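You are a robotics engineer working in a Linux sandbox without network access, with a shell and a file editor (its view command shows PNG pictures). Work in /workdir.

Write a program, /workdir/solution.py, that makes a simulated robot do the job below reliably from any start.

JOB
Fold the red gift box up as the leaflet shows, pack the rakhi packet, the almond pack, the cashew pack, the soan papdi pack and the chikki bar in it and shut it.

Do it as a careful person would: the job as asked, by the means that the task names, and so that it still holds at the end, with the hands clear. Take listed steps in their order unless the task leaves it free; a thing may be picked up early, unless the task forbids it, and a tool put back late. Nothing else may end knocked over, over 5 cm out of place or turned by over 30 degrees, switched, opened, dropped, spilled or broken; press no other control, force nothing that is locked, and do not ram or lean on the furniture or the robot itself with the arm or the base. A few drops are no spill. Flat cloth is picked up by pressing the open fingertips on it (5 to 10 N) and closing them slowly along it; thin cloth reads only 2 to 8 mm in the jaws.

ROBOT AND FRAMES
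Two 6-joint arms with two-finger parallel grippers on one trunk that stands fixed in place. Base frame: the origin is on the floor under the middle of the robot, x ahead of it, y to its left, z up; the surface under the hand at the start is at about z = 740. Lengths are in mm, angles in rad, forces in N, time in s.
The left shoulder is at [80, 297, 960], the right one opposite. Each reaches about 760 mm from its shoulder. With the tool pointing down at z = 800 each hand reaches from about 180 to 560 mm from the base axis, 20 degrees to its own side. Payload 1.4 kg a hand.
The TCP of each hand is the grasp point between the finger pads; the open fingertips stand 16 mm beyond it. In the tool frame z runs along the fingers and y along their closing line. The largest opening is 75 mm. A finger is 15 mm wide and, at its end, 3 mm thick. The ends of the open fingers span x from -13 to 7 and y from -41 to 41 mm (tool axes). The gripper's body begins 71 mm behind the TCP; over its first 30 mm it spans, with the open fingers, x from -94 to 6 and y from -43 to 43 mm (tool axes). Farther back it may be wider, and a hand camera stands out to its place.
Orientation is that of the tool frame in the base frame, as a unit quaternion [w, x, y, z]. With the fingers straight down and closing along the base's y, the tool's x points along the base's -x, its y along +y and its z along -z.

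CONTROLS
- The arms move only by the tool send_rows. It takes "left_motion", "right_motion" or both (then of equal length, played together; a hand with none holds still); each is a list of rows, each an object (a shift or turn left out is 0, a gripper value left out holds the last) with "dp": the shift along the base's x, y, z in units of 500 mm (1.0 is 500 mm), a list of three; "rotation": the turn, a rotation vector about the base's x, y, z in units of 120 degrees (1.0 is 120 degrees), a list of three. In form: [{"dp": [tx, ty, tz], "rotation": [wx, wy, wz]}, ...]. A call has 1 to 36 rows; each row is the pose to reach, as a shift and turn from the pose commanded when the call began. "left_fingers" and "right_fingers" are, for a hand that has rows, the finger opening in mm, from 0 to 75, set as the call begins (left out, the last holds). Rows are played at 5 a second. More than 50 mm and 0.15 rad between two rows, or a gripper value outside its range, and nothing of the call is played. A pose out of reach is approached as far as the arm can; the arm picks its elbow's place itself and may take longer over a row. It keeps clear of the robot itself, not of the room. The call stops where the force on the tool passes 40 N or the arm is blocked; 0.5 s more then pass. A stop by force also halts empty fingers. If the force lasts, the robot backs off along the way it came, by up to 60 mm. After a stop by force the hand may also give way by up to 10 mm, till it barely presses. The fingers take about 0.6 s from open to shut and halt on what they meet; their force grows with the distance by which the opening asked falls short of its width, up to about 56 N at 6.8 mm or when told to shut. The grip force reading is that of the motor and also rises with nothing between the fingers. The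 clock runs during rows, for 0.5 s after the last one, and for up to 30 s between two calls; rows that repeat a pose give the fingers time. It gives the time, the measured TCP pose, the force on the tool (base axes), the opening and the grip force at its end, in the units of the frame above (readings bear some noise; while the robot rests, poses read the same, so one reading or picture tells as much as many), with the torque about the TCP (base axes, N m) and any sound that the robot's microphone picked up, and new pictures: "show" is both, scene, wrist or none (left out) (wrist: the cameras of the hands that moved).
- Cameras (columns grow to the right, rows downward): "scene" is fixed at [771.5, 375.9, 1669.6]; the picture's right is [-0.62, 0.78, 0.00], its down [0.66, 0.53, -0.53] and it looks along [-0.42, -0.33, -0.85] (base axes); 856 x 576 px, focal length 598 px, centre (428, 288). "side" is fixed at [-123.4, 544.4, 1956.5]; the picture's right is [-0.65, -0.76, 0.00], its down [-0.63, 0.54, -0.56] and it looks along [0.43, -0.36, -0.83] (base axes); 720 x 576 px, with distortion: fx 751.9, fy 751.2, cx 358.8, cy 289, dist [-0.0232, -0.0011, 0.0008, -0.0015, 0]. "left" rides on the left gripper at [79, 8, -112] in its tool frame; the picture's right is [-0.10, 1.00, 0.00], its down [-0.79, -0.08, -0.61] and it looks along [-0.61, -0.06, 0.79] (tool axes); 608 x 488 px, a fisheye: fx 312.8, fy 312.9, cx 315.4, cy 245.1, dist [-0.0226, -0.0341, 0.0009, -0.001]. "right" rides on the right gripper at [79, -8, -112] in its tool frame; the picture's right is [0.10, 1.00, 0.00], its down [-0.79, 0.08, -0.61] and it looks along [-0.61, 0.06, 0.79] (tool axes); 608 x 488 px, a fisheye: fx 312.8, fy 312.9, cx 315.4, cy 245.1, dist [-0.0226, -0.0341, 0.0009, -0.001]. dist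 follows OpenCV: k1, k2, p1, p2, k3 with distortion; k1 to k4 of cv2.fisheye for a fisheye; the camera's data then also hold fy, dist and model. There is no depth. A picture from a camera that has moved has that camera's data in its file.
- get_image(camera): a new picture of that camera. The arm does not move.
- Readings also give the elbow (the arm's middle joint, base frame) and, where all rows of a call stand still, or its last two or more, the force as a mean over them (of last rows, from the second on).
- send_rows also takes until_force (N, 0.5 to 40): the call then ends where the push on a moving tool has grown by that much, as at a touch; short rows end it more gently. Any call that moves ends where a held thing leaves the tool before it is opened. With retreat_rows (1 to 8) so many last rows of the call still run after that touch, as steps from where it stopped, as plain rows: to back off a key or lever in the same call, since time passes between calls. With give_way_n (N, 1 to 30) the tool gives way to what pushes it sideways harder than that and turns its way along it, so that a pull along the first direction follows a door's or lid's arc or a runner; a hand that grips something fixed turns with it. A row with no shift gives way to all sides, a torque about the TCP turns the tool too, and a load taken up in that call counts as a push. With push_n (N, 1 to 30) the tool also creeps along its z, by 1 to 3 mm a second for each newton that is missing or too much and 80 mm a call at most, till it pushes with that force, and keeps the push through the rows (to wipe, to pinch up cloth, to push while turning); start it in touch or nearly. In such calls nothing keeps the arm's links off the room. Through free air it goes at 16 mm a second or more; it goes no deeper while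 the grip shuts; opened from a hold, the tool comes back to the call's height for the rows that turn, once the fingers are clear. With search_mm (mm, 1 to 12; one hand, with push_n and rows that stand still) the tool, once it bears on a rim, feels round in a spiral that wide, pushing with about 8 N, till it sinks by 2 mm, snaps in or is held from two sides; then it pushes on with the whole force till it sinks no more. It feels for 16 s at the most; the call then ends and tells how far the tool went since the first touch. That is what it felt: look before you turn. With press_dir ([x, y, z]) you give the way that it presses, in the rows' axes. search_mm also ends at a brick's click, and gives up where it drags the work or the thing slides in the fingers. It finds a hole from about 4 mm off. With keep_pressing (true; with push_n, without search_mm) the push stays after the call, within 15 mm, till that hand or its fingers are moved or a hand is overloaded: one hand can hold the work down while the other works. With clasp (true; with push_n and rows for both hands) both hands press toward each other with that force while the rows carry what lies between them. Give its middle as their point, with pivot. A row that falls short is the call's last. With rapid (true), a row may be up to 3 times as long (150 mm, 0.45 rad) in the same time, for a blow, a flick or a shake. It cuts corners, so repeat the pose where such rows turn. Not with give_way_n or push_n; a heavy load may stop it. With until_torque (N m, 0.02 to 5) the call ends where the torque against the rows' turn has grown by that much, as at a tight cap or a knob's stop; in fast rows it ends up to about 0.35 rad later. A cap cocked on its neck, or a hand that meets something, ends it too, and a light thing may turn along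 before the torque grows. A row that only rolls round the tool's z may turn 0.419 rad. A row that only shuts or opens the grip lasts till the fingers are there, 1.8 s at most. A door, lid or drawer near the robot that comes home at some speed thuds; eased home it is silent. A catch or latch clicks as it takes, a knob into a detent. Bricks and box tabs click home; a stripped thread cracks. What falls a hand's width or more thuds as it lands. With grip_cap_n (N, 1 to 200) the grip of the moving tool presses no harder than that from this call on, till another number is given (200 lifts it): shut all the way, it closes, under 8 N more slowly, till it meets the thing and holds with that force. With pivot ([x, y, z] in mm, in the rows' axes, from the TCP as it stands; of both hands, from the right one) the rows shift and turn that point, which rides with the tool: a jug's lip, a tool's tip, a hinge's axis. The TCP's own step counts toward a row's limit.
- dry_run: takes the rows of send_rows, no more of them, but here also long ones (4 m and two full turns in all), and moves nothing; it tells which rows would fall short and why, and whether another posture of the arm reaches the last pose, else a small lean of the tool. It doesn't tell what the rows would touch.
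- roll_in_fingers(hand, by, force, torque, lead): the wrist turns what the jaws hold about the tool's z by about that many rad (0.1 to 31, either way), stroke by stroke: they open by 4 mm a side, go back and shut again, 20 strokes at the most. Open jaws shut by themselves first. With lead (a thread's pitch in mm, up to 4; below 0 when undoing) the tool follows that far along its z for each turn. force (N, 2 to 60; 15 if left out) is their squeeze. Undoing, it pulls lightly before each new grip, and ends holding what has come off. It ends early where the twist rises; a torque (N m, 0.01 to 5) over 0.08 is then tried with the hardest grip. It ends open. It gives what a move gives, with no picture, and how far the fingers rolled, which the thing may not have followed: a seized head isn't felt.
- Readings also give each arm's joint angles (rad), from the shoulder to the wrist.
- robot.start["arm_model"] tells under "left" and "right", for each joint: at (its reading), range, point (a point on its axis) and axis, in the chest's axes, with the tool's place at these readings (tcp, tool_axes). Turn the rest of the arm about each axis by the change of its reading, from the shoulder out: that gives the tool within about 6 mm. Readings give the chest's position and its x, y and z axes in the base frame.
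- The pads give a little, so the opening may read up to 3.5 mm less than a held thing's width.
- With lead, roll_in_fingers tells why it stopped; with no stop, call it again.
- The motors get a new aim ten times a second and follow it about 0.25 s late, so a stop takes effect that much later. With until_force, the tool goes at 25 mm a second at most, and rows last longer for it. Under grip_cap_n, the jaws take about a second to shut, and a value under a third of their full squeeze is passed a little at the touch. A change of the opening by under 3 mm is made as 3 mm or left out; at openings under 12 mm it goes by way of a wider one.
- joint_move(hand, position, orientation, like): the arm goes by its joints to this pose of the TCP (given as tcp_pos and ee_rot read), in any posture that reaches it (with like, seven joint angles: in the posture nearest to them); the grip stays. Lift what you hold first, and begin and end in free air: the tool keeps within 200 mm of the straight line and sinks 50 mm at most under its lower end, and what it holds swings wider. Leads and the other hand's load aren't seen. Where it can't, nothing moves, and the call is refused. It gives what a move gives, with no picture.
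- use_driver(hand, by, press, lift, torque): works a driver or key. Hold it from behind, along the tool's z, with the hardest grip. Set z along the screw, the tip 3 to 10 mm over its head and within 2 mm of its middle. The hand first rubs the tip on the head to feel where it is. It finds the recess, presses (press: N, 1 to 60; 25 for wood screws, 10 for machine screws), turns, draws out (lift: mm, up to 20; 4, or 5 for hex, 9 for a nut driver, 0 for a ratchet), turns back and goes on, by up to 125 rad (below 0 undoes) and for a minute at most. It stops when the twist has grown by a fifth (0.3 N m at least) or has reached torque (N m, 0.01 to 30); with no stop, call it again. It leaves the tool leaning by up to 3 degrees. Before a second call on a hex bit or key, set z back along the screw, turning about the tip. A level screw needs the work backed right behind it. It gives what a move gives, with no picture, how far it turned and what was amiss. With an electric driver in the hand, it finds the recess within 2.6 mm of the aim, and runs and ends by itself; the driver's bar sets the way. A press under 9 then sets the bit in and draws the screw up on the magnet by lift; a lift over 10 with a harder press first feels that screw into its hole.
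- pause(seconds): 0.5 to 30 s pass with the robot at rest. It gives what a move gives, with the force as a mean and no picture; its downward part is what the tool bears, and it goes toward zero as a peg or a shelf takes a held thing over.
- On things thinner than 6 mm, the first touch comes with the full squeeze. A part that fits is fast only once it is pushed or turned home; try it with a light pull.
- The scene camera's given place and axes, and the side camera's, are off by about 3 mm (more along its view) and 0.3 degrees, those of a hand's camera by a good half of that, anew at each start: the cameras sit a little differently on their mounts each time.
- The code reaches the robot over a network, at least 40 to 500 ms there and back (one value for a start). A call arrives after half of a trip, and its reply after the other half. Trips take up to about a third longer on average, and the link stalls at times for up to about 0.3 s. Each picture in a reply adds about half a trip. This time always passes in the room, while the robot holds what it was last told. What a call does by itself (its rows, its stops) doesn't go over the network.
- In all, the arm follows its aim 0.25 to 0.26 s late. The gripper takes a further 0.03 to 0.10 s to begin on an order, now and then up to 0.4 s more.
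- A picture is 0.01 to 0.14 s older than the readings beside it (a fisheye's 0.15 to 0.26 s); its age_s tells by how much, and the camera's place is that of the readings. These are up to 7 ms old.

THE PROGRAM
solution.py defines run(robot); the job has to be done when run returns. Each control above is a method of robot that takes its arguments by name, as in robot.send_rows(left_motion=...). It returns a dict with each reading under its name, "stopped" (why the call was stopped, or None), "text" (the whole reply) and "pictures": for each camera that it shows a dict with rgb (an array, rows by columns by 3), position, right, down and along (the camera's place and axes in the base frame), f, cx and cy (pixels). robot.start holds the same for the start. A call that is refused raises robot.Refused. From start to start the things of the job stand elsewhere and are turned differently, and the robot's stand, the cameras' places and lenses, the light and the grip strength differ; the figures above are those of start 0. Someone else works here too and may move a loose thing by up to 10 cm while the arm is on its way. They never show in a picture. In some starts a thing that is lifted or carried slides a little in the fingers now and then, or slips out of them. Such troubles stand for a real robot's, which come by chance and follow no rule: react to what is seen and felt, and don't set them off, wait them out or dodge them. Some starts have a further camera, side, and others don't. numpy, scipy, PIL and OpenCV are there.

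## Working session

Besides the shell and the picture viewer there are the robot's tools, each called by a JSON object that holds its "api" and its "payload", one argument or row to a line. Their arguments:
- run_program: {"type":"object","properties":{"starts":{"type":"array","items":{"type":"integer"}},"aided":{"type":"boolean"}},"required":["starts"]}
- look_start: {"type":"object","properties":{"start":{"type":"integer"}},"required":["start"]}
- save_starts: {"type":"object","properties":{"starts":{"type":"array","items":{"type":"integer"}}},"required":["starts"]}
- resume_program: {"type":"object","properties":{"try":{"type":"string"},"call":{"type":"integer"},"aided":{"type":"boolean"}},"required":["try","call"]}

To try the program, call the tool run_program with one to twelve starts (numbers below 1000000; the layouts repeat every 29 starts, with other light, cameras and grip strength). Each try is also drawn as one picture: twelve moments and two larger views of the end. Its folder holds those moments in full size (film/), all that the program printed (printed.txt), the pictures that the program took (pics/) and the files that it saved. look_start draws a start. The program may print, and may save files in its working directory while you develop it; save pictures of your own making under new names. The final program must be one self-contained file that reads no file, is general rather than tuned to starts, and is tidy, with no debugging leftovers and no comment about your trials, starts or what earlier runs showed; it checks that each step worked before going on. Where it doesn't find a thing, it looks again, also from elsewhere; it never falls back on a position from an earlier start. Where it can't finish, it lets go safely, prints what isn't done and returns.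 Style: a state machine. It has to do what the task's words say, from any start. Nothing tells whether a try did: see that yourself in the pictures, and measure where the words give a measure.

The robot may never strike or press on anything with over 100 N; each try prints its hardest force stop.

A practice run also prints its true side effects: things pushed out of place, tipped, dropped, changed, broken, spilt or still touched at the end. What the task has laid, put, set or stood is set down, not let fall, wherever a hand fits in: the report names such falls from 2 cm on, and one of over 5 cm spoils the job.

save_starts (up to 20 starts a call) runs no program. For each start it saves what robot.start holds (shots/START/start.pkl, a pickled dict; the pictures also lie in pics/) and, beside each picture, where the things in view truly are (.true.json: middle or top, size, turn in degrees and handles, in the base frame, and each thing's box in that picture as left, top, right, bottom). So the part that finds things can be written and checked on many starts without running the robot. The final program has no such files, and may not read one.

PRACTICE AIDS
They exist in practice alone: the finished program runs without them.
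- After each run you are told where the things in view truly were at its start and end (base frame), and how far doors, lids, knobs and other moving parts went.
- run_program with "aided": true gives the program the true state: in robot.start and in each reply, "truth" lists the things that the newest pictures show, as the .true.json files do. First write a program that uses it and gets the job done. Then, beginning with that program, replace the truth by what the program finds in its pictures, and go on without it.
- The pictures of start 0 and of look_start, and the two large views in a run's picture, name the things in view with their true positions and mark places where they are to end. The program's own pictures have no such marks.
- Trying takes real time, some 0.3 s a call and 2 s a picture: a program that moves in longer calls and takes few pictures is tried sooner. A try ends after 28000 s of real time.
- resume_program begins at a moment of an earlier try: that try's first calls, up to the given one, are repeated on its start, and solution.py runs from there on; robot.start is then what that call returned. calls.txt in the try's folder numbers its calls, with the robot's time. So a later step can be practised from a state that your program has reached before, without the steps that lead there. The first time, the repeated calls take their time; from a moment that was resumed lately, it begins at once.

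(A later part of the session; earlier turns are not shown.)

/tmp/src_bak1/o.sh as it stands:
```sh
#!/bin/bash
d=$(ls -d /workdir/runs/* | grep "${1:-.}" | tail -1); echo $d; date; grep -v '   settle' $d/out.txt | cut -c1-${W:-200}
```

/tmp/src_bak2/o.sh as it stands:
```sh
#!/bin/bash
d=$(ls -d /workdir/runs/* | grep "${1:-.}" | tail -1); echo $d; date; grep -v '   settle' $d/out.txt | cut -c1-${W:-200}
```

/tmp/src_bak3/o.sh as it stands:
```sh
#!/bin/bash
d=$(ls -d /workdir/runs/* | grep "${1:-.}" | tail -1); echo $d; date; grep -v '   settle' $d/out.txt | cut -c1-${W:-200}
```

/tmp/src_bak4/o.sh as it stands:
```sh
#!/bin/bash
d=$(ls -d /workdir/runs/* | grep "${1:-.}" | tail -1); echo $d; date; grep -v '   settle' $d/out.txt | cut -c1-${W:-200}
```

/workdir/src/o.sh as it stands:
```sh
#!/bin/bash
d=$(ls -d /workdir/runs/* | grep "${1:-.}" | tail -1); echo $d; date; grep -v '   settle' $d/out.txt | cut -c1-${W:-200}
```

```bash
cd /workdir/src; W=190 ./o.sh start45 | grep -v "  scan\| see " | head -120
```

```text
/workdir/runs/067_start45
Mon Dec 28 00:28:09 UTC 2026
283 CK FLAPS [393.  47.] -178 front=90 top=90 inner=90 side+=88 fore+=90 aft+=89 wing+=94 side-=89 fore-=90 aft-=89 wing-=9
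283 t=652 FOLD THE WING-  right score 1.72 at [-119.  257.   23.] z [-0.18, 0.25, -0.95] x [0.0, 1.0, 0.3] | left score 0.14 at [ 38. 174.  20.] z [0.48, -0.15, -0.87] x [-0.8, 0.3, -0.5] ga
286   press left 18 [-0.3  1.1 20. ]
289   hook [ 41.3 -23.5  -5.6] aim [ 43.2 -22.   -1.3] w 75.0 g 0.2 F [ 3. -0.  2.] tr 38 0.15 wing-=10 [398.0, 50.0, 742.0] -177.0 
290   sweep [  3.8 -23.2  32.9] aim [  0.6 -22.   29. ] w 75.0 g 0.3 F [ 8.  0. -0.] tr 34 0.13 wing-=83 [398.0, 50.0, 742.0] -177.0 
291   sweep [-39.7 -25.7  -0.4] aim [-28.5 -22.    5.4] w 74.9 g 0.0 F [ 2. -1.  8.] tr 29 0.09 wing-=172 [398.0, 50.0, 742.0] -177.0 
292   more [-40.1 -26.4  -2.1] aim [-28.5 -22.    2.4] w 74.8 g 0.0 F [ 4. -0. 13.] tr 50 0.16 wing-=172 [398.0, 50.0, 742.0] -177.0 
297 CK FLAPS [392.  49.] -177 front=90 top=90 inner=90 side+=88 fore+=90 aft+=89 wing+=94 side-=88 fore-=90 aft-=88 wing-=96
297 t=681 PRY UP THE FLAP  right score 1.38 at [ 49. 323.  18.] z [-0.0, 0.05, -1.0] x [-1.0, -0.0, 0.0] 
301   land [ 52.6 -54.1  -6.6] aim [ 50.9 -50.   -1.4] w 63.8 g 0.0 F [-1. -0.  8.] tr 15 0.03  [398.0, 49.0, 742.0] -177.0 
303   seat [ 48.  -54.4  -9.4] aim [ 46.7 -54.   -6.5] w 52.4 g 3.4 F [-1.  1. 23.] tr 41 0.08  [398.0, 48.0, 742.0] -177.0 
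305   nip [ 48.6 -56.3 -10.1] aim [ 47.4 -54.4  -9.4] w 51.1 g 10.0 F [-2.  2. 28.] tr 46 0.09  [398.0, 48.0, 742.0] -177.0 
306   lean 12 [ -4.9 -54.8  -7. ] aim [ -3.  -54.4  -7.1] w 50.8 g 7.8 F [ 1.  2. 27.] tr 43 0.08 flap=11 [398.0, 48.0, 742.0] -177.0 
307   lean 24 [ -6.7 -55.2  -7.1] aim [ -3.  -54.4  -7.1] w 49.8 g 11.7 F [ 1.  2. 26.] tr 44 0.06 flap=23 [398.0, 48.0, 742.0] -177.0 
308   lean 36 [ -3.1 -54.2  -8.5] aim [ -3.  -54.4  -7.1] w 41.9 g 6.4 F [ 1.  2. 24.] tr 52 0.13 flap=32 [398.0, 48.0, 742.0] -177.0 
310 CK FLAPS [394.  46.] -178 front=90 top=90 inner=90 flap=13 side+=88 fore+=90 aft+=89 wing+=94 side-=88 fore-=89 aft-=88 wing-=96
310 t=717 FOLD THE FLAP  right score 1.97 at [ -0. 323.  22.] z [-0.01, 0.17, -0.98] x [-1.0, -0.0, 0.0] | left score 1.58 at [ 36. -21.  19.] z [-0.2, 0.06, -0.98] x [-0.9, 0.3, 0.2] gap 13
313   press left 14 [ 2.5 -1.6 15.6]
316   hook [37.9 -3.4 -4.8] aim [42.7  0.  -1.3] w 75.0 g 0.4 F [ 5. -4.  5.] tr 21 0.07 flap=12 [398.0, 48.0, 741.0] -177.0 
317   sweep [21.3 -1.1 34.1] aim [11.7  0.  30.4] w 75.0 g 0.6 F [ 7. -2.  1.] tr 37 0.13 lid=5 flap=41 [398.0, 51.0, 741.0] -177.0 
318   sweep [-38.2  -2.1  13.7] aim [-24.9   0.   20.7] w 75.0 g 0.9 F [ 3. -1.  4.] tr 15 0.04 flap=152 [398.0, 51.0, 741.0] -177.0 
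323 CK FLAPS [392.  49.] -177 front=89 top=90 inner=90 flap=81 side+=88 fore+=90 aft+=90 wing+=94 side-=88 fore-=89 aft-=88 wing-=96
323 t=742 FOLD THE BACK WALL UP  right score 1.53 at [ 94. 252.  41.] z [-0.09, 0.4, -0.91] x [0.0, -0.9, -0.4] | left score 0.58 at [-30. -43.  20.] z [-0.06, -0.5, -0.87] x [0.1, 0.9, -0.5
326   press left 14 [-0.4 -0.9 16.4]
329   pinch [165.1 -95.8  20.5] aim [164.4 -95.6  22.7] w 2.8 g 11.9 F [ 0. -0.  2.] tr 3 0.01 flap=79 wing+=94 [398.0, 51.0, 741.0] -177.0 
330   lifted [ 36.6 -97.2 155.1] aim [ 29.2 -95.7 161.8] w 2.8 g 11.9 F [ 5. -2. -4.] tr 10 0.02 lid=4 flap=79 wing+=94 [398.0, 51.0, 742.0] -177.0 
336 CK BACK [392.  49.] -177 front=89 top=90 inner=90 back=17 flap=79 side+=88 fore+=90 aft+=90 wing+=93 side-=88 fore-=89 aft-=88 wing-=95
336 t=774 PICK UP THE RAKHI PACKET  left score 1.43 at [   0. -362.   21.] z [-0.02, 0.34, -0.94] x [0.0, -0.9, -0.3] 
336 t=774 SET DOWN THE RAKHI PACKET  left score 1.71 at [ 5. 43. 23.] z [0.34, 0.02, -0.94] x [-0.9, -0.0, -0.3] 
338   confirm rakhi packet [-0.6  0.8 -0.8] 0.58
338   seen [-7.  -1.  34.4] aim [-5.6 -0.5 35.8] w 64.3 g 0.0 F [-0. -0.  1.] tr 5 0.01  [398.0, 51.0, 741.0] -177.0 err [-7.2  1.3  0.5] 1 tilt 0
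342   grip [-2.3  1.3 -5.9] aim [-4.8  0.  -5. ] w 39.2 g 10.7 F [-0.  0.  1.] tr 2 0.01  [398.0, 51.0, 741.0] -177.0 err [-7.2  1.3 -0.5] -0 tilt 0
347   held fit [-3.5  0.4  2.1] 0.69 true [-5.3  2.1  0.8] 0
351   down [ 6.8 40.3  4.4] aim [ 4.8 43.   6.3] w 39.2 g 10.2 F [-0.  0.  2.] tr 10 0.02  [398.0, 51.0, 741.0] -177.0 
353   confirm rakhi packet [-2.7  2.7 -0.8] 0.77
353 PLACED rakhi packet [391.9   9.2 750.5] off [-2.7  2.6 -0.8] seat [ 2.5 40.3 10.5] err [-5.1 -0.8 -0.5] -1 tilt 0
353 CK PACK [392.  50.] -177 front=89 top=89 inner=90 back=18 flap=79 side+=88 fore+=90 aft+=90 wing+=93 side-=88 fore-=89 aft-=88 wing-=95
353 t=813 PICK UP THE ALMOND PACK  left score 1.58 at [ 112. -261.   20.] z [-0.14, -0.1, -0.98] x [-0.8, -0.6, 0.2] 
353 t=813 SET DOWN THE ALMOND PACK  left score 1.42 at [   8. -301.   20.] z [-0.17, -0.0, -0.98] x [-1.0, -0.0, 0.2] 
354   confirm almond pack [-1.9 -0.6  0.5] 0.7
354   seen [-0.5 -1.7 31.3] aim [-3.2  0.9 33.2] w 74.2 g 0.1 F [0. 1. 0.] tr 2 0.01  [398.0, 51.0, 741.0] -177.0 err [-7.9 -0.2  0.2] 0 tilt 0
357   grip [ 2.3 -1.9 -8.3] aim [-1.6 -0.  -6.5] w 49.6 g 17.1 F [-1.  1. -0.] tr 1 0.01  [398.0, 51.0, 741.0] -177.0 err [-5.9 -1.2  0.2] 0 tilt 0
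361   held fit [-2.   1.9 -0.9] 0.68 true [-9.4  1.2 -3.5] 0
363   down [   4.  -299.9    1.6] aim [   5.4 -301.2    3.5] w 49.6 g 16.9 F [-1. -1.  2.] tr 6 0.01  [398.0, 51.0, 741.0] -177.0 
365   confirm almond pack [ 5.3 -0.6 -0.8] 0.66
365 PLACED almond pack [375.3 349.4 749.2] off [ 5.3 -0.6 -0.8] seat False err [-5.7 -0.6 -0.8] 1 tilt 0
365 CK PACK [392.  50.] -177 front=89 top=89 inner=90 back=18 flap=79 side+=88 fore+=90 aft+=90 wing+=93 side-=88 fore-=89 aft-=88 wing-=95
365 t=837 PICK UP THE ALMOND PACK  left score 1.77 at [   5. -300.   20.] z [0.17, 0.0, -0.98] x [-1.0, -0.0, -0.2] 
365 t=837 SET DOWN THE ALMOND PACK  left score 1.40 at [-38. -25.  23.] z [0.17, 0.01, -0.98] x [-1.0, -0.1, -0.2] 
366   confirm almond pack [0.  0.8 0. ] 0.67
366   seen [ 6.   1.3 34.3] aim [ 7.1  1.3 33.1] w 73.6 g 0.1 F [-1. -1. -1.] tr 1 0.01  [398.0, 51.0, 741.0] -177.0 err [-5.7  0.2 -0.8] -0 tilt 0
369   grip [ 8.3  1.8 -8. ] aim [ 6.5 -0.  -6.5] w 49.6 g 14.6 F [-0. -0.  2.] tr 3 0.00  [398.0, 51.0, 741.0] -177.0 err [-5.7  1.2 -0.8] -0 tilt 0
373   held fit [-2.4  0.4  1.7] 0.69 true [-7.5  1.5 -0.4] 1
376   down [-32.7 -26.1   3.8] aim [-34.5 -25.    6.3] w 49.6 g 14.8 F [-0. -0.  3.] tr 9 0.02  [398.0, 51.0, 741.0] -177.0 
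378   confirm almond pack [0.  2.1 0. ] 0.7
378 PLACED almond pack [432.   78.7 752.8] off [-0.   2.1  0. ] seat [-41.1 -27.1  12.8] err [-6.   0.7 -0.2] -0 tilt 0
378 CK PACK [392.  50.] -177 front=89 top=89 inner=90 back=18 flap=79 side+=88 fore+=90 aft+=90 wing+=93 side-=88 fore-=89 aft-=88 wing-=95
378 t=861 PICK UP THE CASHEW PACK  left score 1.89 at [-110. -290.   20.] z [0.0, 0.0, -1.0] x [-0.9, 0.5, 0.0] 
378 t=861 SET DOWN THE CASHEW PACK  left score 1.37 at [ 43. -25.  22.] z [0.0, 0.0, -1.0] x [-1.0, -0.1, 0.0] 
379   confirm cashew pack [-12.6 -14.7  -1.2] 0.26
381   confirm cashew pack [-13.3 -13.9  -0.5] 0.24
381 find_pack cashew pack [423.1 364.7 750.5] 0.67 0.53
381   seen [64.3 16.4 34.1] aim [64.8 16.3 33.4] w 73.6 g 0.1 F [-4. -1.  0.] tr 4 0.01  [398.0, 51.0, 741.0] -177.0 err [18.1 -6.3  0.5] -1 tilt 0
381 CK PACK [392.  50.] -177 front=89 top=89 inner=90 back=18 flap=79 side+=88 fore+=90 aft+=90 wing+=93 side-=88 fore-=89 aft-=88 wing-=96
381 t=864 PICK UP THE CASHEW PACK  left score 1.96 at [ -45. -314.   20.] z [0.0, 0.0, -1.0] x [-0.9, 0.5, 0.0] 
381 t=864 SET DOWN THE CASHEW PACK  left score 1.28 at [ 43. -25.  22.] z [0.0, 0.0, -1.0] x [-1.0, -0.1, 0.0] 
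382   confirm cashew pack [-19.4   4.    0. ] 0.47
384   confirm cashew pack [-19.4   4.    0. ] 0.47
384   seen [18.7  4.3 32.9] aim [16.8  6.4 33.3] w 73.6 g 0.1 F [ 2.  1. -1.] tr 5 0.01  [398.0, 51.0, 741.0] -177.0 err [-1.3 -2.3  0.5] -1 tilt 0
384 CK PACK [392.  50.] -177 front=89 top=89 inner=90 back=18 flap=79 side+=88 fore+=90 aft+=90 wing+=93 side-=88 fore-=89 aft-=88 wing-=95
384 t=868 PICK UP THE CASHEW PACK  left score 1.99 at [ -26. -319.   20.] z [0.0, 0.0, -1.0] x [-0.9, 0.5, 0.0] 
384 t=868 SET DOWN THE CASHEW PACK  left score 1.28 at [ 43. -25.  22.] z [0.0, 0.0, -1.0] x [-1.0, -0.1, 0.0] 
385   confirm cashew pack [-4.6  2.7  0. ] 0.64
385   seen [ 3.5 -1.9 32.3] aim [ 3.  -0.1 33.3] w 73.6 g 0.0 F [ 2.  1. -1.] tr 4 0.01  [398.0, 51.0, 741.0] -177.0 err [-5.9  0.3  0.5] 0 tilt 0
389   grip [-4.8 -1.7 -8.1] aim [-2.5  0.  -6.5] w 49.5 g 14.8 F [-1. -1.  0.] tr 2 0.01  [398.0, 51.0, 741.0] -177.0 err [-5.9 -0.7  0.5] 0 tilt 0
393   held fit [-2.  -2.2  0.7] 0.72 true [-9.2  1.2 -0.6] 1
397   down [ 43.3 -25.5   4.7] aim [ 43.5 -25.    6.3] w 49.5 g 14.5 F [ 1. -0.  3.] tr 7 0.01  [398.0, 51.0, 741.0] -177.0 
399   confirm cashew pack [2.7 0.6 1.2] 0.86
399 PLACED cashew pack [352.6  73.  754. ] off [2.7 0.6 1.2] seat [ 38.3 -25.4  14. ] err [-6.4 -1.   1. ] 0 tilt 0
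399 CK PACK [392.  50.] -177 front=89 top=89 inner=90 back=18 flap=79 side+=88 fore+=90 aft+=90 wing+=93 side-=88 fore-=89 aft-=88 wing-=95
399 t=895 PICK UP THE SOAN PAPDI PACK  left score 1.58 at [-182. -195.   21.] z [0.34, -0.01, -0.94] x [-0.9, 0.0, -0.3] 
399 t=895 SET DOWN THE SOAN PAPDI PACK  left score 1.54 at [-33. -25.  43.] z [0.34, 0.02, -0.94] x [-0.9, -0.0, -0.3] 
400   confirm soan papdi pack [ 0.  -0.8 -0.8] 0.61
400   seen [ 0.9  5.1 31.7] aim [ 0.4  5.1 34.5] w 74.5 g 0.0 F [1. 3. 0.] tr 1 0.01  [398.0, 51.0, 741.0] -177.0 err [-5.3 -0.5 -0.8] 0 tilt 0
405   grip [ 1.   2.2 -2.2] aim [ 0.   4.8 -6.5] w 54.5 g 15.1 F [1. 2. 2.] tr 6 0.01  [398.0, 51.0, 741.0] -177.0 err [-5.3 -1.5 -0.8] 0 tilt 0
408   held fit [3.5 0.7 2.5] 0.64 true [-1.6  1.5  3.6] 1
412   down [-32.7 -27.   28.2] aim [-33.3 -25.1  26.3] w 54.5 g 15.5 F [ 2. -1.  3.] tr 12 0.03  [398.0, 51.0, 741.0] -177.0 
414   confirm soan papdi pack [-4.6  1.9  0.5] 0.79
414 PLACED soan papdi pack [424.3  78.5 773.3] off [-4.6  1.9  0.5] seat [-33.6 -27.2  33.3] err [-6.7  0.5  0.3] 0 tilt 0
414 CK PACK [392.  50.] -177 front=88 top=89 inner=90 back=18 flap=79 side+=88 fore+=90 aft+=90 wing+=93 side-=88 fore-=89 aft-=88 wing-=95
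414 t=921 PICK UP THE CHIKKI BAR  right score 0.86 at [147. 437.  19.] z [-0.16, -0.06, -0.98] x [-0.9, -0.3, 0.2] 
414 t=921 SET DOWN THE CHIKKI BAR  right score 0.55 at [ 3. 40. 40.] z [-0.17, -0.01, -0.98] x [-1.0, -0.1, 0.2] 
416   confirm chikki bar [ 0.  -1.3 -1.2] 0.62
416   seen [ 2.8  0.5 35.7] aim [ 2.5  1.6 37. ] w 63.7 g 0.1 F [0. 0. 2.] tr 4 0.02  [398.0, 51.0, 741.0] -177.0 err [-7.  -1.7 -1.5] -1 tilt 0
419   grip [ 0.9 -0.1 -6.9] aim [ 1.6 -0.  -5. ] w 39.7 g 15.2 F [-2.  0.  2.] tr 3 0.01  [398.0, 51.0, 741.0] -177.0 err [-7.  -1.7 -1.5] -1 tilt 0
423   held fit [-7.7  4.3 -4.7] 0.63 true [-5.3  0.6 -2.3] 1
427   down [ 3.1 41.6 19.7] aim [ 1.  40.3 23.3] w 39.7 g 15.1 F [-1. -1.  2.] tr 9 0.02  [398.0, 51.0, 741.0] -177.0 
429   confirm chikki bar [11.4  6.1 -1.5] 0.54
429 PLACED chikki bar [403.2  15.5 766.8] off [11.4  6.1 -1.5] seat [-9.2 34.8 26.8] err [ 7.2  6.5 -1.2] 1 tilt 0
429 CK PACK [392.  50.] -177 front=88 top=88 inner=90 back=18 flap=78 side+=89 fore+=90 aft+=90 wing+=93 side-=88 fore-=89 aft-=88 wing-=95
429 t=950 SHUT THE LID  right score 1.85 at [ -0. 318.  57.] z [-0.03, 0.64, -0.77] x [-1.0, -0.1, 0.0] | left score 1.92 at [  -0. -101.   53.] z [0.03, -0.59, -0.81] x [-1.0, -0.1, 0.0] ga
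430 resync right [26.3 22.9  5.1]
436   stop [ 3.   0.5 39.8] aim [ 3.  0. 40.] w 0.0 g 42.4 F [ 0. -0.  1.] tr 5 0.01 front=90 top=82 inner=98 side+=89 fore+=90 side-=89 [398.0, 51.0, 741.0] -177.0 
439   ajar [-79.  -23.6 126.2] aim [-97.2   0.   98.2] w 0.0 g 43.6 F [ 3. -5. 14.] tr 47 0.08 lid=90 flap=102 wing+=94 wing-=96 [398.0, 56.0, 742.0] -177.0 
443   push [-28.    0.4  97.9] aim [-21.    0.   93.6] w 0.0 g 42.4 F [2. 3. 1.] tr 3 0.01 front=90 top=82 inner=98 side+=89 fore+=90 [400.0, 55.0, 741.0] -177.0 
443   push [-78.8 -23.9 107.8] aim [-94.6  -1.3  98.2] w 0.0 g 43.4 F [ 0. -0.  6.] tr 31 0.08 lid=112 flap=100 wing+=107 [400.0, 55.0, 741.0] -177.0 
444   in [-22.5  -2.1  74.1] aim [-14.   0.  69.] w 0.0 g 42.8 F [-1. -1.  1.] tr 5 0.01 front=90 top=82 inner=98 side+=89 fore+=90 [400.0, 54.0, 741.0] -176.0 
444   in [-98.1 -22.1  96.3] aim [-104.     0.    78.6] w 0.0 g 43.8 F [-2. -1.  8.] tr 36 0.09 lid=121 flap=93 wing+=108 [400.0, 54.0, 741.0] -176.0 
445   out [-98.2 -22.1  96.2] aim [-104.     0.    78.6] w 0.0 g 44.0 F [-1. -2.  8.] tr 36 0.09 lid=121 flap=93 wing+=108 [400.0, 54.0, 741.0] -176.0 
446   light 80 [-87.7 -29.4  46.4] aim [-107.1    0.    54.4] w 0.0 g 43.6 F [-2.  1.  6.] tr 25 0.10 lid=126 flap=81 wing+=108 [399.0, -25.0, 741.0] -176.0 
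447   home [-82.5 -31.9  37.4] aim [-107.1    0.1   54.3] w 0.0 g 43.1 F [-4.  2. 14.] tr 57 0.14 lid=126 flap=81 wing+=108 [398.0, -29.0, 741.0] -177.0 
448   free [-84.8 -27.2 105.8] aim [-107.1    2.9  114.1] w 0.0 g 43.8 F [-1.  1. -0.] tr 40 0.17 flap=80 [398.0, -29.0, 741.0] -178.0 
450 resync right [-26.5 -22.1 -10.2]
456 TROUBLE the carton does not look as expected
456 CK SHUT [389.  52.] -177 front=88 top=88 inner=90 back=20 flap=35 side+=89 fore+=90 aft+=90 wing+=90 side-=88 fore-=89 aft-=88 wing-=90
468 find_carton [356, 548, 335]
468 CK SHUT [392. -30.] -178 front=90 top=88 inner=90 back=2 lid=55 flap=69 side+=88 fore+=90 aft+=91 wing+=93 side-=88 fore-=89 aft-=91 wing-=95
468 t=1025 SLIDE THE CARTON  left score 1.47 at [102.  -1.  30.] z [0.05, -0.41, -0.91] x [-0.0, 0.9, -0.4] 
```

```bash
cd /workdir/src; cat e_arms.py
```

```text
from d_track import *  #DEV
# ---------------------------------------------------------------- moving the arms

NO_FORCE = np.zeros(3)
SHELF = frame([40, 0, 860]), np.array([140, 415, 36])
TRUNK = frame([0, 0, 1200]), np.array([90, 150, 330])


class Trouble(Exception):
    """A step could not be done as planned."""


class Stopped(Trouble):
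    """The robot has cut a move short."""


def load_offset(hand, q, force, tip):
    """How far the soft joints must be told beyond q for the tool point to push with that force; and its share of
    the most that the arm may trail its command."""
    T, points, axes = chain(hand, q)
    levers = np.cross(axes, place(T, tip)[..., None, :] - points)
    offset = apply(levers, force) / STIFFNESS
    return offset, np.maximum(norm(apply(flip(levers), offset)) / 130, norm(apply(flip(axes), offset)) / 0.41)


class Arm:
    """One arm, moved in true poses: its errors, friction and softness are made up for."""

    def __init__(self, rig, hand):
        self.rig, self.hand, self.tracker = rig, hand, rig.tracker
        self.reset()
        self.in_step, self.held, self.grasp = True, None, None

    def reset(self, sent=None):
        """Takes that pose or the measured one for the commanded one, till the next rest in free air tells better."""
        self.in_step = False
        self.sent = read_pose(self.hand, self.rig.reply) if sent is None else sent
        self.aim = self.wish = self.q
        self.push, self.tip, self.lag, self.trim = NO_FORCE, TIP, np.zeros(6), np.zeros(6)

    @property
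    def q(self):
        return solve_joints(self.hand, read_pose(self.hand, self.rig.reply))[0]

    @property
    def pose(self):
        return self.tracker.true_pose(self.hand, self.q)

    @property
    def goal(self):
        return self.tracker.true_pose(self.hand, self.aim)

    @property
    def opening(self):
        return self.rig.reply[self.hand + "_gripper_width"]

    @property
    def squeeze(self):
        return self.rig.reply[self.hand + "_finger_force"]

    @property
    def force(self):
        return np.array(self.rig.reply[self.hand + "_contact_force"])

    @property
    def other(self):
        return self.rig.arms[1 - HANDS.index(self.hand)]

    def balls(self, poses=None, opening=None):
        q = solve_joints(self.hand, self.pose if poses is None else poses)[0]
        burden = self.held.filling(self.grasp) if self.held else ()
        return balls(self.hand, q, self.opening if opening is None else opening, burden)

    def rows(self, q, forces, tip):
        """The poses to tell the arm for a path of joint readings, with a push at the tool point."""
        rows, last = [], self.sent
        offset, strain = load_offset(self.hand, q, forces, tip)
        for wish in q + self.trim + offset / np.maximum(strain, 1)[:, None]:
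            self.lag = np.clip(self.lag + (wish - self.wish) / 0.002, -1, 1)
            self.wish = wish
            T = chain(self.hand, np.clip(wish + self.lag * FRICTION_LAG, LOW, HIGH))[0]
            count = int(np.max(np.divide(apart(last, T), (49, 0.147)))) + 1
            rows += list(blend(last, T, np.arange(1, count + 1) / count, np.zeros(3)))
            last = T
        self.aim, self.push, self.tip = q[-1], np.broadcast_to(forces, (len(q), 3))[-1], tip
        return rows

    def drive(self, q, forces, tip, rest=1, fingers=None, cap=200, look=False):
        grip = {} if fingers is None else {self.hand + "_fingers": float(np.clip(fingers, 0, 75)), "grip_cap_n": cap}
        self.rig.play({self: self.rows(q, forces, tip)}, rest, look, **grip)

    def glide(self, poses, forces=NO_FORCE, tip=TIP, step=30, turn=0.12, **how):
        """Moves through true poses, the tool point going straight from one to the next."""
        poses = np.reshape(poses, (-1, 4, 4))
        path, pushes, A, a = [], [], self.goal, self.push
        for B, b in zip(poses, np.broadcast_to(forces, (len(poses), 3))):
            count = int(max(norm(place(B, tip) - place(A, tip)) / step, apart(A, B)[1] / turn, norm(b - a) / (3 if norm(b) > norm(a) else 6))) + 1
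            t = np.arange(1, count + 1) / count
            path.append(blend(A, B, t, tip))
            pushes.append(a + t[:, None] * (b - a))
            A, a = B, b
        self.drive(self.tracker.joints(self.hand, np.concatenate(path))[0], np.concatenate(pushes), tip, **how)

    def stay(self, rest=1, **how):
        self.drive(self.aim[None], self.push, self.tip, rest, **how)

    def settle(self, within=2.0, tries=2):
        """Takes out what the arm, in free air, has come to rest off its goal."""
        for _ in range(tries):
            log("   settle", self.hand, place(self.pose, self.tip) - place(self.goal, self.tip), deg(self.q - self.aim))  #DEV
            if norm(place(self.pose, self.tip) - place(self.goal, self.tip)) < within:
                return
            miss = self.aim - self.q
            self.trim = self.trim + np.clip(miss, -0.02, 0.02) * (abs(miss) > 0.0025)
            self.stay(0)

    def approach(self, pose, tip=TIP):
        """Takes a close look from a pose just clear of the work, and comes to rest there exactly."""
        self.glide(pose, tip=tip, step=20, look=True)
        self.rig.verify()
        self.settle()

    def rise(self, by=70, **how):
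        self.glide(shifted(self.goal, Z * by), rest=int("look" in how), **how)

    def room(self, poses, opening, boxes=None, tips=True, table=TABLE):
        """For each pose, the least gap (mm) between this arm and the table or the boxes."""
        centres, radii = self.balls(poses, opening)
        gap = (centres[..., TIP_BALLS:, 2] - radii[TIP_BALLS:]).min(-1) - table + 4
        if not tips:
            centres, radii = centres[..., TIP_BALLS:, :], radii[TIP_BALLS:]
        return np.minimum(gap, box_gap(centres, radii, self.rig.solids() if boxes is None else boxes))

    def gap_to(self, poses, opening, others):
        """For each pose, the least gap between this arm and the given balls."""
        (centres, radii), (far, far_radii) = self.balls(poses, opening), others
        far_radii = np.broadcast_to(far_radii, far.shape[:-1]).ravel()
        gaps = (cdist(centres.reshape(-1, 3), far.reshape(-1, 3)) - far_radii).min(1)
        return (gaps.reshape(centres.shape[:-1]) - radii).min(-1)

    def parking(self):
        side = SIDE[self.hand]
        return frame([310, 310 * side, 930], DOWN)

    def route(self, target, opening, start=None, others=None):
        """Joint postures that lead to the target without touching anything, or None."""
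        start = self.goal if start is None else start
        others = others or self.other.balls()

        def gaps(q):
            T = self.tracker.true_pose(self.hand, q)
            low = T[:, 2, 3] - TABLE - 20
            return np.minimum.reduce([self.room(T, opening), self.gap_to(T, opening, others) - 10, low])

        ends = np.array([start, target])
        stops = [ends, self.parking()[None]] + [shifted(ends, Z * up + way) for up, way in DETOURS[self.hand]]
        nodes, margins = self.tracker.joints(self.hand, np.concatenate(stops))
        room = gaps(nodes)
        usable = [i for i in range(1, len(nodes)) if i == 1 or (margins[i] > 0.03 and room[i] > 12)]
        queue, reached = [(0.0, 0.0, [0])], set()
        while queue:
            _, spent, path = heapq.heappop(queue)
            i = path[-1]
            if i in reached:
                continue
            if len(path) > 1:
                a, b = nodes[path[-2]], nodes[i]
                t = np.linspace(0, 1, int(abs(b - a).max() / 0.05) + 3)
                needed = np.minimum(12, np.minimum(room[path[-2]] - 2 + 60 * t, room[i] - 2 + 60 * (1 - t)))
                if (gaps(a + (b - a) * t[:, None]) < needed).any():
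                    continue
            if i == 1:
                return nodes[path]
            reached.add(i)
            for j in usable:
                cost = spent + norm(nodes[j] - nodes[i]) + 0.2
                heapq.heappush(queue, (cost + norm(nodes[1] - nodes[j]), cost, path + [j]))
        return None

    def follow(self, nodes, **how):
        """Runs through joint postures at the pace that the rows allow."""
        path = []
        for a, b in zip(nodes, nodes[1:]):
            T = chain(self.hand, np.linspace(a, b, 9))[0]
            count = int(8 * max(np.max(np.divide(apart(A, B), (40, 0.135))) for A, B in zip(T, T[1:]))) + 1
            path.append(np.linspace(a, b, count + 1)[1:])
        self.trim = np.zeros(6)
        self.drive(np.concatenate(path), NO_FORCE, TIP, **how)

    def regain(self):
        """After a stop or a row that fell short: lifts the hand clear and learns where it is commanded to be."""
        self.in_step &= bool(self.push.any() or apart(self.sent, read_pose(self.hand, self.rig.reply))[0] < 28)
        for _ in range(4):
            if self.in_step:
                return
            if self.room(self.pose, self.opening) < 8 or self.pose[2, 3] < TABLE + 35 or norm(self.force) > 9:
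                self.rise(30)
                continue
            self.stay(2)
            wanted, got = chain(self.hand, self.aim)[0], read_pose(self.hand, self.rig.reply)
            log("resync", self.hand, got[:3, 3] - wanted[:3, 3])  #DEV
            self.sent = frame(self.sent[:3, 3] + got[:3, 3] - wanted[:3, 3],
                              self.sent[:3, :3] @ wanted[:3, :3].T @ got[:3, :3])
            self.aim, self.in_step = self.q, True
            self.wish = self.aim + self.trim

    def release(self):
        """Stops pushing, sets down or lets go what the fingers hold, and lifts the hand clear."""
        if self.held and self.squeeze > 3 and self.opening > self.held.size[1] - 7:
            drop = np.linspace(0, self.held.pose[2, 3] - self.held.size[2] / 2 - TABLE + 8, 20)
            with suppress(Stopped):
                self.rig.play({self: list(shifted(self.sent, -Z * drop[:, None]))}, until_force=5)
            self.reset()
        width, self.held = self.opening + 12 * (self.squeeze > 2.5 and self.opening > 1), None
        with suppress(Stopped):
            self.glide(self.pose if self.push.any() else self.goal, rest=2, fingers=width)
        if self.goal[2, 3] < TABLE + 110:
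            self.glide(shifted(self.goal, Z * (TABLE + 120 - self.goal[2, 3])), step=15)

    def travel(self, target, opening=None, **how):
        """Goes to a pose in free air, sending the other arm away if it is in the way."""
        self.regain()
        width = self.opening if opening is None else max(opening, self.opening)
        nodes = self.route(target, width) if self.gap_to(target, width, self.other.balls()) > 25 else None
        if nodes is None and not self.other.push.any():
            self.other.park()
            nodes = self.route(target, width)
        if nodes is None:
            raise Trouble(f"no free way for the {self.hand} arm")
        self.follow(nodes, **{"rest": 0, "fingers": opening, **how})

    def park(self):
        self.regain()
        if apart(self.goal, self.parking())[0] > 30:
            nodes = self.route(self.parking(), self.opening)
            if nodes is None:
                raise Trouble(f"the {self.hand} arm cannot withdraw")
            self.follow(nodes, rest=0)


DETOURS = {hand: [(up, np.array([x, y * SIDE[hand], 0])) for up in (60, 130) for x, y in
                  ((0, 0), (-70, 0), (70, 0), (0, 100), (-60, 200), (60, 100), (0, -70), (-60, -120))] for hand in HANDS}


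def agreement(views):
    """The share of the carton's edges that the views show where they are expected."""
    return (sum(view.found for view in views) + 4) / (sum(view.expected for view in views) + 4)


class Rig:
    """The robot, what it knows of the scene, and the calls between the two."""

    def __init__(self, robot):
        self.robot, self.reply = robot, robot.start
        self.tracker, self.tracking = Tracker(), False
        self.arms = [Arm(self, hand) for hand in HANDS]
        self.packs, self.furniture, self.table_edge = {}, {"shelf": SHELF, "trunk": TRUNK}, None
        self.fixed_cameras = ["scene"] + ["side"] * ("side" in robot.start["pictures"])
        self.views = [self.view(name, picture) for name, picture in robot.start["pictures"].items()]
        self.clicks = 0

    def call(self, control, **order):
        reply = control(**order)
        self.reply = {**self.reply, **reply}
        self.clicks += reply.get("text", "").count("click")
        record(self, order, reply)  #DEV
        for arm in self.arms:
            if arm.held:
                arm.held.pose = arm.pose @ arm.grasp
        for name, picture in (reply.get("pictures") or {}).items():
            self.views = self.views[-11:] + [self.view(name, picture)]
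            if self.tracking:
                self.see(self.views[-1])
        return reply

    def play(self, paths, rest=1, look=False, **order):
        """Plays each arm's rows together, and rests."""
        count = max(len(rows) for rows in paths.values()) + rest
        for first in range(0, count, 36):
            parts = {}
            for arm, rows in paths.items():
                part = np.array(rows + rows[-1:] * (count - len(rows)))[first:first + 36]
                shifts = (part[:, :3, 3] - arm.sent[:3, 3]) / 500
                turns = rotvec(part[:, :3, :3] @ arm.sent[:3, :3].T) / rad(120)
                order[arm.hand + "_motion"] = [{"dp": s.tolist(), "rotation": t.tolist()} for s, t in zip(shifts, turns)]
                parts[arm], arm.sent = [arm.sent, *part], part[-1]
            if look and first + 36 >= count:
                order["show"] = "wrist"
            reply, order = self.call(self.robot.send_rows, **order), {}
            if "out of reach" in reply["text"] or reply["stopped"]: log("STOP", reply["stopped"], [l[:200] for l in reply["text"].split("\n") if "reach" in l]); log("  trail", [np.round(apart(arm.sent, read_pose(arm.hand, reply)), 2).tolist() for arm in paths])  #DEV
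            if reply["stopped"]:
                for arm in self.arms:
                    arm.reset()
                raise Stopped(reply["stopped"])
            short = re.search(r"out of reach.*?row (\d+).*?short by ([\d.]+) mm", reply["text"])
            if short:
                return self.fall_short(paths, parts, int(short[1]), float(short[2]))

    def fall_short(self, paths, parts, row, miss):
        """A call has ended that many mm short of a row that is out of reach; only a small miss is put up with."""
        for arm, part in parts.items():
            share = 1 - min(miss / max(apart(*part[row - 1:row + 1])[0], 1), 1)
            arm.sent, arm.in_step = blend(*part[row - 1:row + 1], np.array([share]), np.zeros(3))[0], False
        if any(apart(arm.sent, rows[-1])[0] > (30 if arm.push.any() else 8) for arm, rows in paths.items()):
            for arm in paths:
                arm.reset(arm.sent)
            raise Stopped("a pose is out of the arm's reach")

    def view(self, name, picture):
        view = View(name, picture)
        view.postures = {arm.hand: (arm.q, arm.opening) for arm in self.arms}
        view.q = view.postures[name][0] if name in HANDS else None
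        self.tracker.aim(view)
        return view

    def see(self, view):
        """Lets a picture correct what is known, unless it does not show the carton about as expected."""
        before, fits = self.tracker.snapshot(), []
        for slip in (0, 9):
            self.tracker.loosen(slip, 0)
            view.found, view.expected = self.tracker.see(view, self.hidden)
            fits.append((agreement([view]) - slip / 70, view.found, view.expected, self.tracker.snapshot()))
            self.tracker.restore(before)
            if agreement([view]) > 0.7:
                break
        share, view.found, view.expected, after = max(fits, key=lambda fit: fit[0])
        self.tracker.restore(after if share > 0.55 and view.expected else before)
        self.tracker.aim(view)
        for pack in self.packs.values():
            if pack.seat is not None:
                pack.pose = self.tracker.box @ pack.seat
        seen(self, view)  #DEV

    def snap(self, *hands):
        """New pictures from the fixed cameras and from these hands."""
        names = [*self.fixed_cameras, *hands]
        for name in names:
            self.call(self.robot.get_image, camera=name)
        return self.views[-len(names):]

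    def verify(self):
        """Makes sure that the carton lies as it is thought to, by the newest picture and if need be by more."""
        newest = self.views[-1:]
        if agreement(newest) < 0.68 and agreement(newest + self.snap()) < 0.66:
            raise Trouble("the carton does not lie as expected")

    def hidden(self, view, points, skip=()):
        """Which points the view cannot show for the arms, the furniture or the packs."""
        rows = []
        for hand, (q, opening) in view.postures.items():
            tool = view.tool if hand == view.name else self.tracker.true_pose(hand, q)
            centres, radii = balls(hand, solve_joints(hand, tool)[0], opening)
            keep = norm(centres - view.eye) > radii + 12
            rows.append(np.c_[centres, radii + (4 if hand == view.name else 8)][keep])
        boxes = self.solids(NAMES + ["trunk", "wall", *skip])
        boxes += [arm.held.box for arm in self.arms if arm.held and arm.held.name not in skip]
        rows, flat = np.vstack(rows), points.reshape(-1, 3)
        hidden = ~view.shows(view.project(flat), 2)
        hidden[~hidden] = view.behind(flat[~hidden], rows[:, :3], rows[:, 3], [(T, half + 4) for T, half in boxes])
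        return hidden.reshape(points.shape[:-1])

    def solids(self, skip=()):
        """Boxes (pose, half size) that the arms must not touch."""
        held = [arm.held for arm in self.arms]
        boxes = [pack.box for name, pack in self.packs.items() if name not in skip and pack not in held]
        panels = panel_boxes(self.tracker.frames(), [name for name in NAMES if name not in skip])
        boxes += [(T, half) for T, half in panels if T[2, 3] + abs(T[2, :3]) @ half > TABLE + 9]
        return boxes + [box for name, box in self.furniture.items() if name not in skip]

    def origin(self, name):
        """The frame of a crease, of a pack, of the box or of the room."""
        if name in FOLDS:
            return self.tracker.frames()[PANELS[name].parent] @ PANELS[name].crease
        return self.tracker.box if name == "box" else np.eye(4) if name == "room" else self.packs[name].pose
```

```bash
cd /workdir/runs/067_start45; ls | head -30 | tr '\n' ' '; echo; sed -n '428,452p' calls.txt | cut -c1-330; cat ../../src/x_dev.py
```

```text
calls.txt ck_283.pkl ck_297.pkl ck_310.pkl ck_323.pkl ck_336.pkl ck_353.pkl ck_365.pkl ck_378.pkl ck_381.pkl ck_384.pkl ck_399.pkl ck_414.pkl ck_429.pkl ck_456.pkl ck_468.pkl ck_479.pkl ck_508.pkl ck_537.pkl ck_566.pkl ck_596.pkl film film.png log.pkl out.txt pics printed.txt solution.py 
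428 947.8 s send_rows
429 949.8 s send_rows
430 951.9 s send_rows
431 955.4 s send_rows
432 957.7 s send_rows
433 959.2 s send_rows
434 960.6 s send_rows
435 961.6 s send_rows
436 963.1 s send_rows
437 964.3 s send_rows
438 972.4 s send_rows
439 975.4 s send_rows
440 978.1 s send_rows
441 979.4 s send_rows
442 980.4 s send_rows
443 982.7 s send_rows
444 985.3 s send_rows
445 987.0 s send_rows
446 989.1 s send_rows
447 990.9 s send_rows
448 993.2 s send_rows
449 995.5 s send_rows
450 997.0 s send_rows
451 999.8 s send_rows
452 1000.1 s get_image
import pickle,time,os,io
np.set_printoptions(precision=1,suppress=True,linewidth=220,legacy='1.25')
RIG=None; N=[0]
TN={'front':'front wall','top':'wall top','inner':'inner wall','back':'back wall','lid':'lid','flap':'lid flap'}
for s_,w_ in(('+','right'),('-','left')): TN.update({'side'+s_:w_+' side','fore'+s_:w_+' front ear','aft'+s_:w_+' back ear','wing'+s_:w_+' lid wing'})
def log(*a):
    with open('out.txt','a') as f: print(N[0],*a,file=f)
def truth(r): return {x['name'].replace('red gift box ',''):x for x in (r['truth']['things'] if isinstance(r['truth'],dict) else r['truth'])} if 'truth' in r else {}
def tang(r): t=truth(r); return {k:t[v]['now'] for k,v in TN.items() if v in t and 'now' in t[v]}
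def astr(A): return ' '.join(f'{k}={v:.0f}' for k,v in A.items() if abs(v)>1.5)
def tpose(t): return frame(t['centre'],about(Z,rad(t['yaw'])))
def perr(p):
    t=truth(RIG.reply).get(p.name); m=90 if p.size[0]==p.size[1] else 180
    return t and f"err {p.pose[:3,3]-t['centre']} {(deg(heading_of(p.pose))-t['yaw']+m/2)%m-m/2:.0f} tilt {t['tilt']}"
def record(rig,order,r):
    N[0]+=1
    d={k:v for k,v in rig.reply.items() if k not in('pictures','arm_model')}
    d['pictures']={c:{**p,'rgb':cv2.imencode('.jpg',p['rgb'],[cv2.IMWRITE_JPEG_QUALITY,97,cv2.IMWRITE_JPEG_SAMPLING_FACTOR,cv2.IMWRITE_JPEG_SAMPLING_FACTOR_444])[1]} for c,p in (r.get('pictures') or {}).items()}
    d['n']=N[0]; d['tag']=''; d['kw']={k:v for k,v in order.items() if 'motion' not in k}
    if d['pictures']: d['state']=rig.tracker.snapshot(); d['packs']={k:(p.pose,p.size) for k,p in rig.packs.items()}; d['furniture']=dict(rig.furniture)
    with open('log.pkl','ab') as f: pickle.dump(d,f)
    for l in r.get('text','').split('\n'):
        if any(w in l.lower() for w in('click','thud','sound','crack','left the','slid')): log('HEARD',l[:150])
def seen(rig,view):
    A=tang(rig.reply); t=rig.tracker; b=truth(rig.reply).get('red gift box')
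    if hasattr(view,'logged') or not rig.tracking: return
    view.logged=1
    bad=' '.join(f'{k}={deg(t.angles[k]):.0f}/{v:.0f}' for k,v in A.items() if abs(deg(t.angles[k])-v)>3.5)
    log('see',view.name,f'{view.found}/{view.expected}','LOW' if agreement([view])<.68 else '',b and (t.x[:2]-b['centre'][:2]),b and round(deg(wrap(t.x[2]-rad(b['yaw']))),1),bad)
def held(packer,arm,pack):
    pose,sh=packer.finder.fit_pack(pack,RIG.views[-1:]); t=truth(RIG.reply).get(pack.name); R=arm.pose[:3,:3].T
    log('  held fit',R@(pose[:3,3]-pack.pose[:3,3]),round(sh,2),'true',t and R@(t['centre']-pack.pose[:3,3]),t and t['tilt'])
def placed(packer,pack,plan): log('PLACED',pack.name,pack.pose[:3,3],'off',pack.pose[:3,3]-plan.at(plan.spot)[:3,3],'seat',pack.seat is not None and pack.seat[:3,3],perr(pack))
def note(tag,name,a,b=None):
    r=RIG.reply
    if isinstance(a,Plan):
        f=lambda p:f"{p.arm.hand} score {p.score:.2f} at {local(RIG.tracker.box,p.at(p.poses[1])[:3,3]).round()} z {p.at(p.poses[1])[:3,2].round(2).tolist()} x {p.at(p.poses[1])[:3,0].round(1).tolist()}"
        log(f"t={r['time_s']:.0f}",tag.upper(),name,f(a),'' if b is None else f'| {f(b)} gap {b.gap:.0f}')
    else:
        H=RIG.origin(name) if b is not None else RIG.tracker.box; b=TIP if b is None else b
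        bx=truth(r).get('red gift box',{})
        log(' ',tag,local(H,place(a.pose,b)),'aim',local(H,place(a.goal,b)),'w',a.opening,'g',a.squeeze,'F',(H[:3,:3].T@a.force).round(),'tr %.0f %.2f'%apart(a.sent,read_pose(a.hand,r)),astr({k:v for k,v in tang(r).items() if name in NAMES and k in family(name)+lineage(name) or name=='front' and k[:4] in('side','fore')}),bx.get('centre',''),bx.get('yaw',''),perr(RIG.packs[name]) if name in RIG.packs else '')
class Pk(pickle.Pickler):
    def persistent_id(s,o):
        if o is RIG.robot: return 'robot'
        if o is RIG.views: return 'views'
        if isinstance(o,State): return 'S'+o.name
        if isinstance(o,type) and globals().get(o.__name__) is o and o.__module__==__name__: return 'C'+o.__name__
class Up(pickle.Unpickler):
    def persistent_load(s,i): return s.robot if i=='robot' else [] if i=='views' else State[i[1:]] if i[0]=='S' else globals()[i[1:]]
def passing(job,state):
    if state is State.CLEAR or state is State.RECOVER:
        RIG.reply={k:v for k,v in RIG.reply.items() if k!='pictures'}
        if not os.path.exists(f'ck_{N[0]}.pkl'):
            with open(f'ck_{N[0]}.pkl','wb') as f: Pk(f).dump((job,state))
            t=job.tracker; log('CK',job.stage.name,t.x[:2].round(),round(deg(wrap(t.x[2]))),astr({k:deg(v) for k,v in t.angles.items()}))
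    if state is State.RECOVER and job.tries['recover']>=STOP_RECOVER: return State.WITHDRAW
    if state.name==UNTIL: return State.WITHDRAW
    if UNTIL=='ONE' and job.tries['tuck in the front']>=1: return State.WITHDRAW
    return state
def run(robot):
    global RIG
    FROM=FROMS.get(os.getcwd().split('start')[-1])
    if FROM:
        with open(f'/workdir/runs/{FROM[0]}/ck_{FROM[1]}.pkl','rb') as f: u=Up(f); u.robot=robot; job,state=u.load()
        N[0]=int(FROM[1]); RIG=job.rig; STOP_RECOVER_=job.tries['recover']=0
    else:
        job=Job(robot); RIG=job.rig; state=State.SURVEY; N[0]=-1; record(RIG,{},robot.start)
    job.run(state)
    log('END',job.stage.name,'t',RIG.reply['time_s'],dict(job.tries))
```

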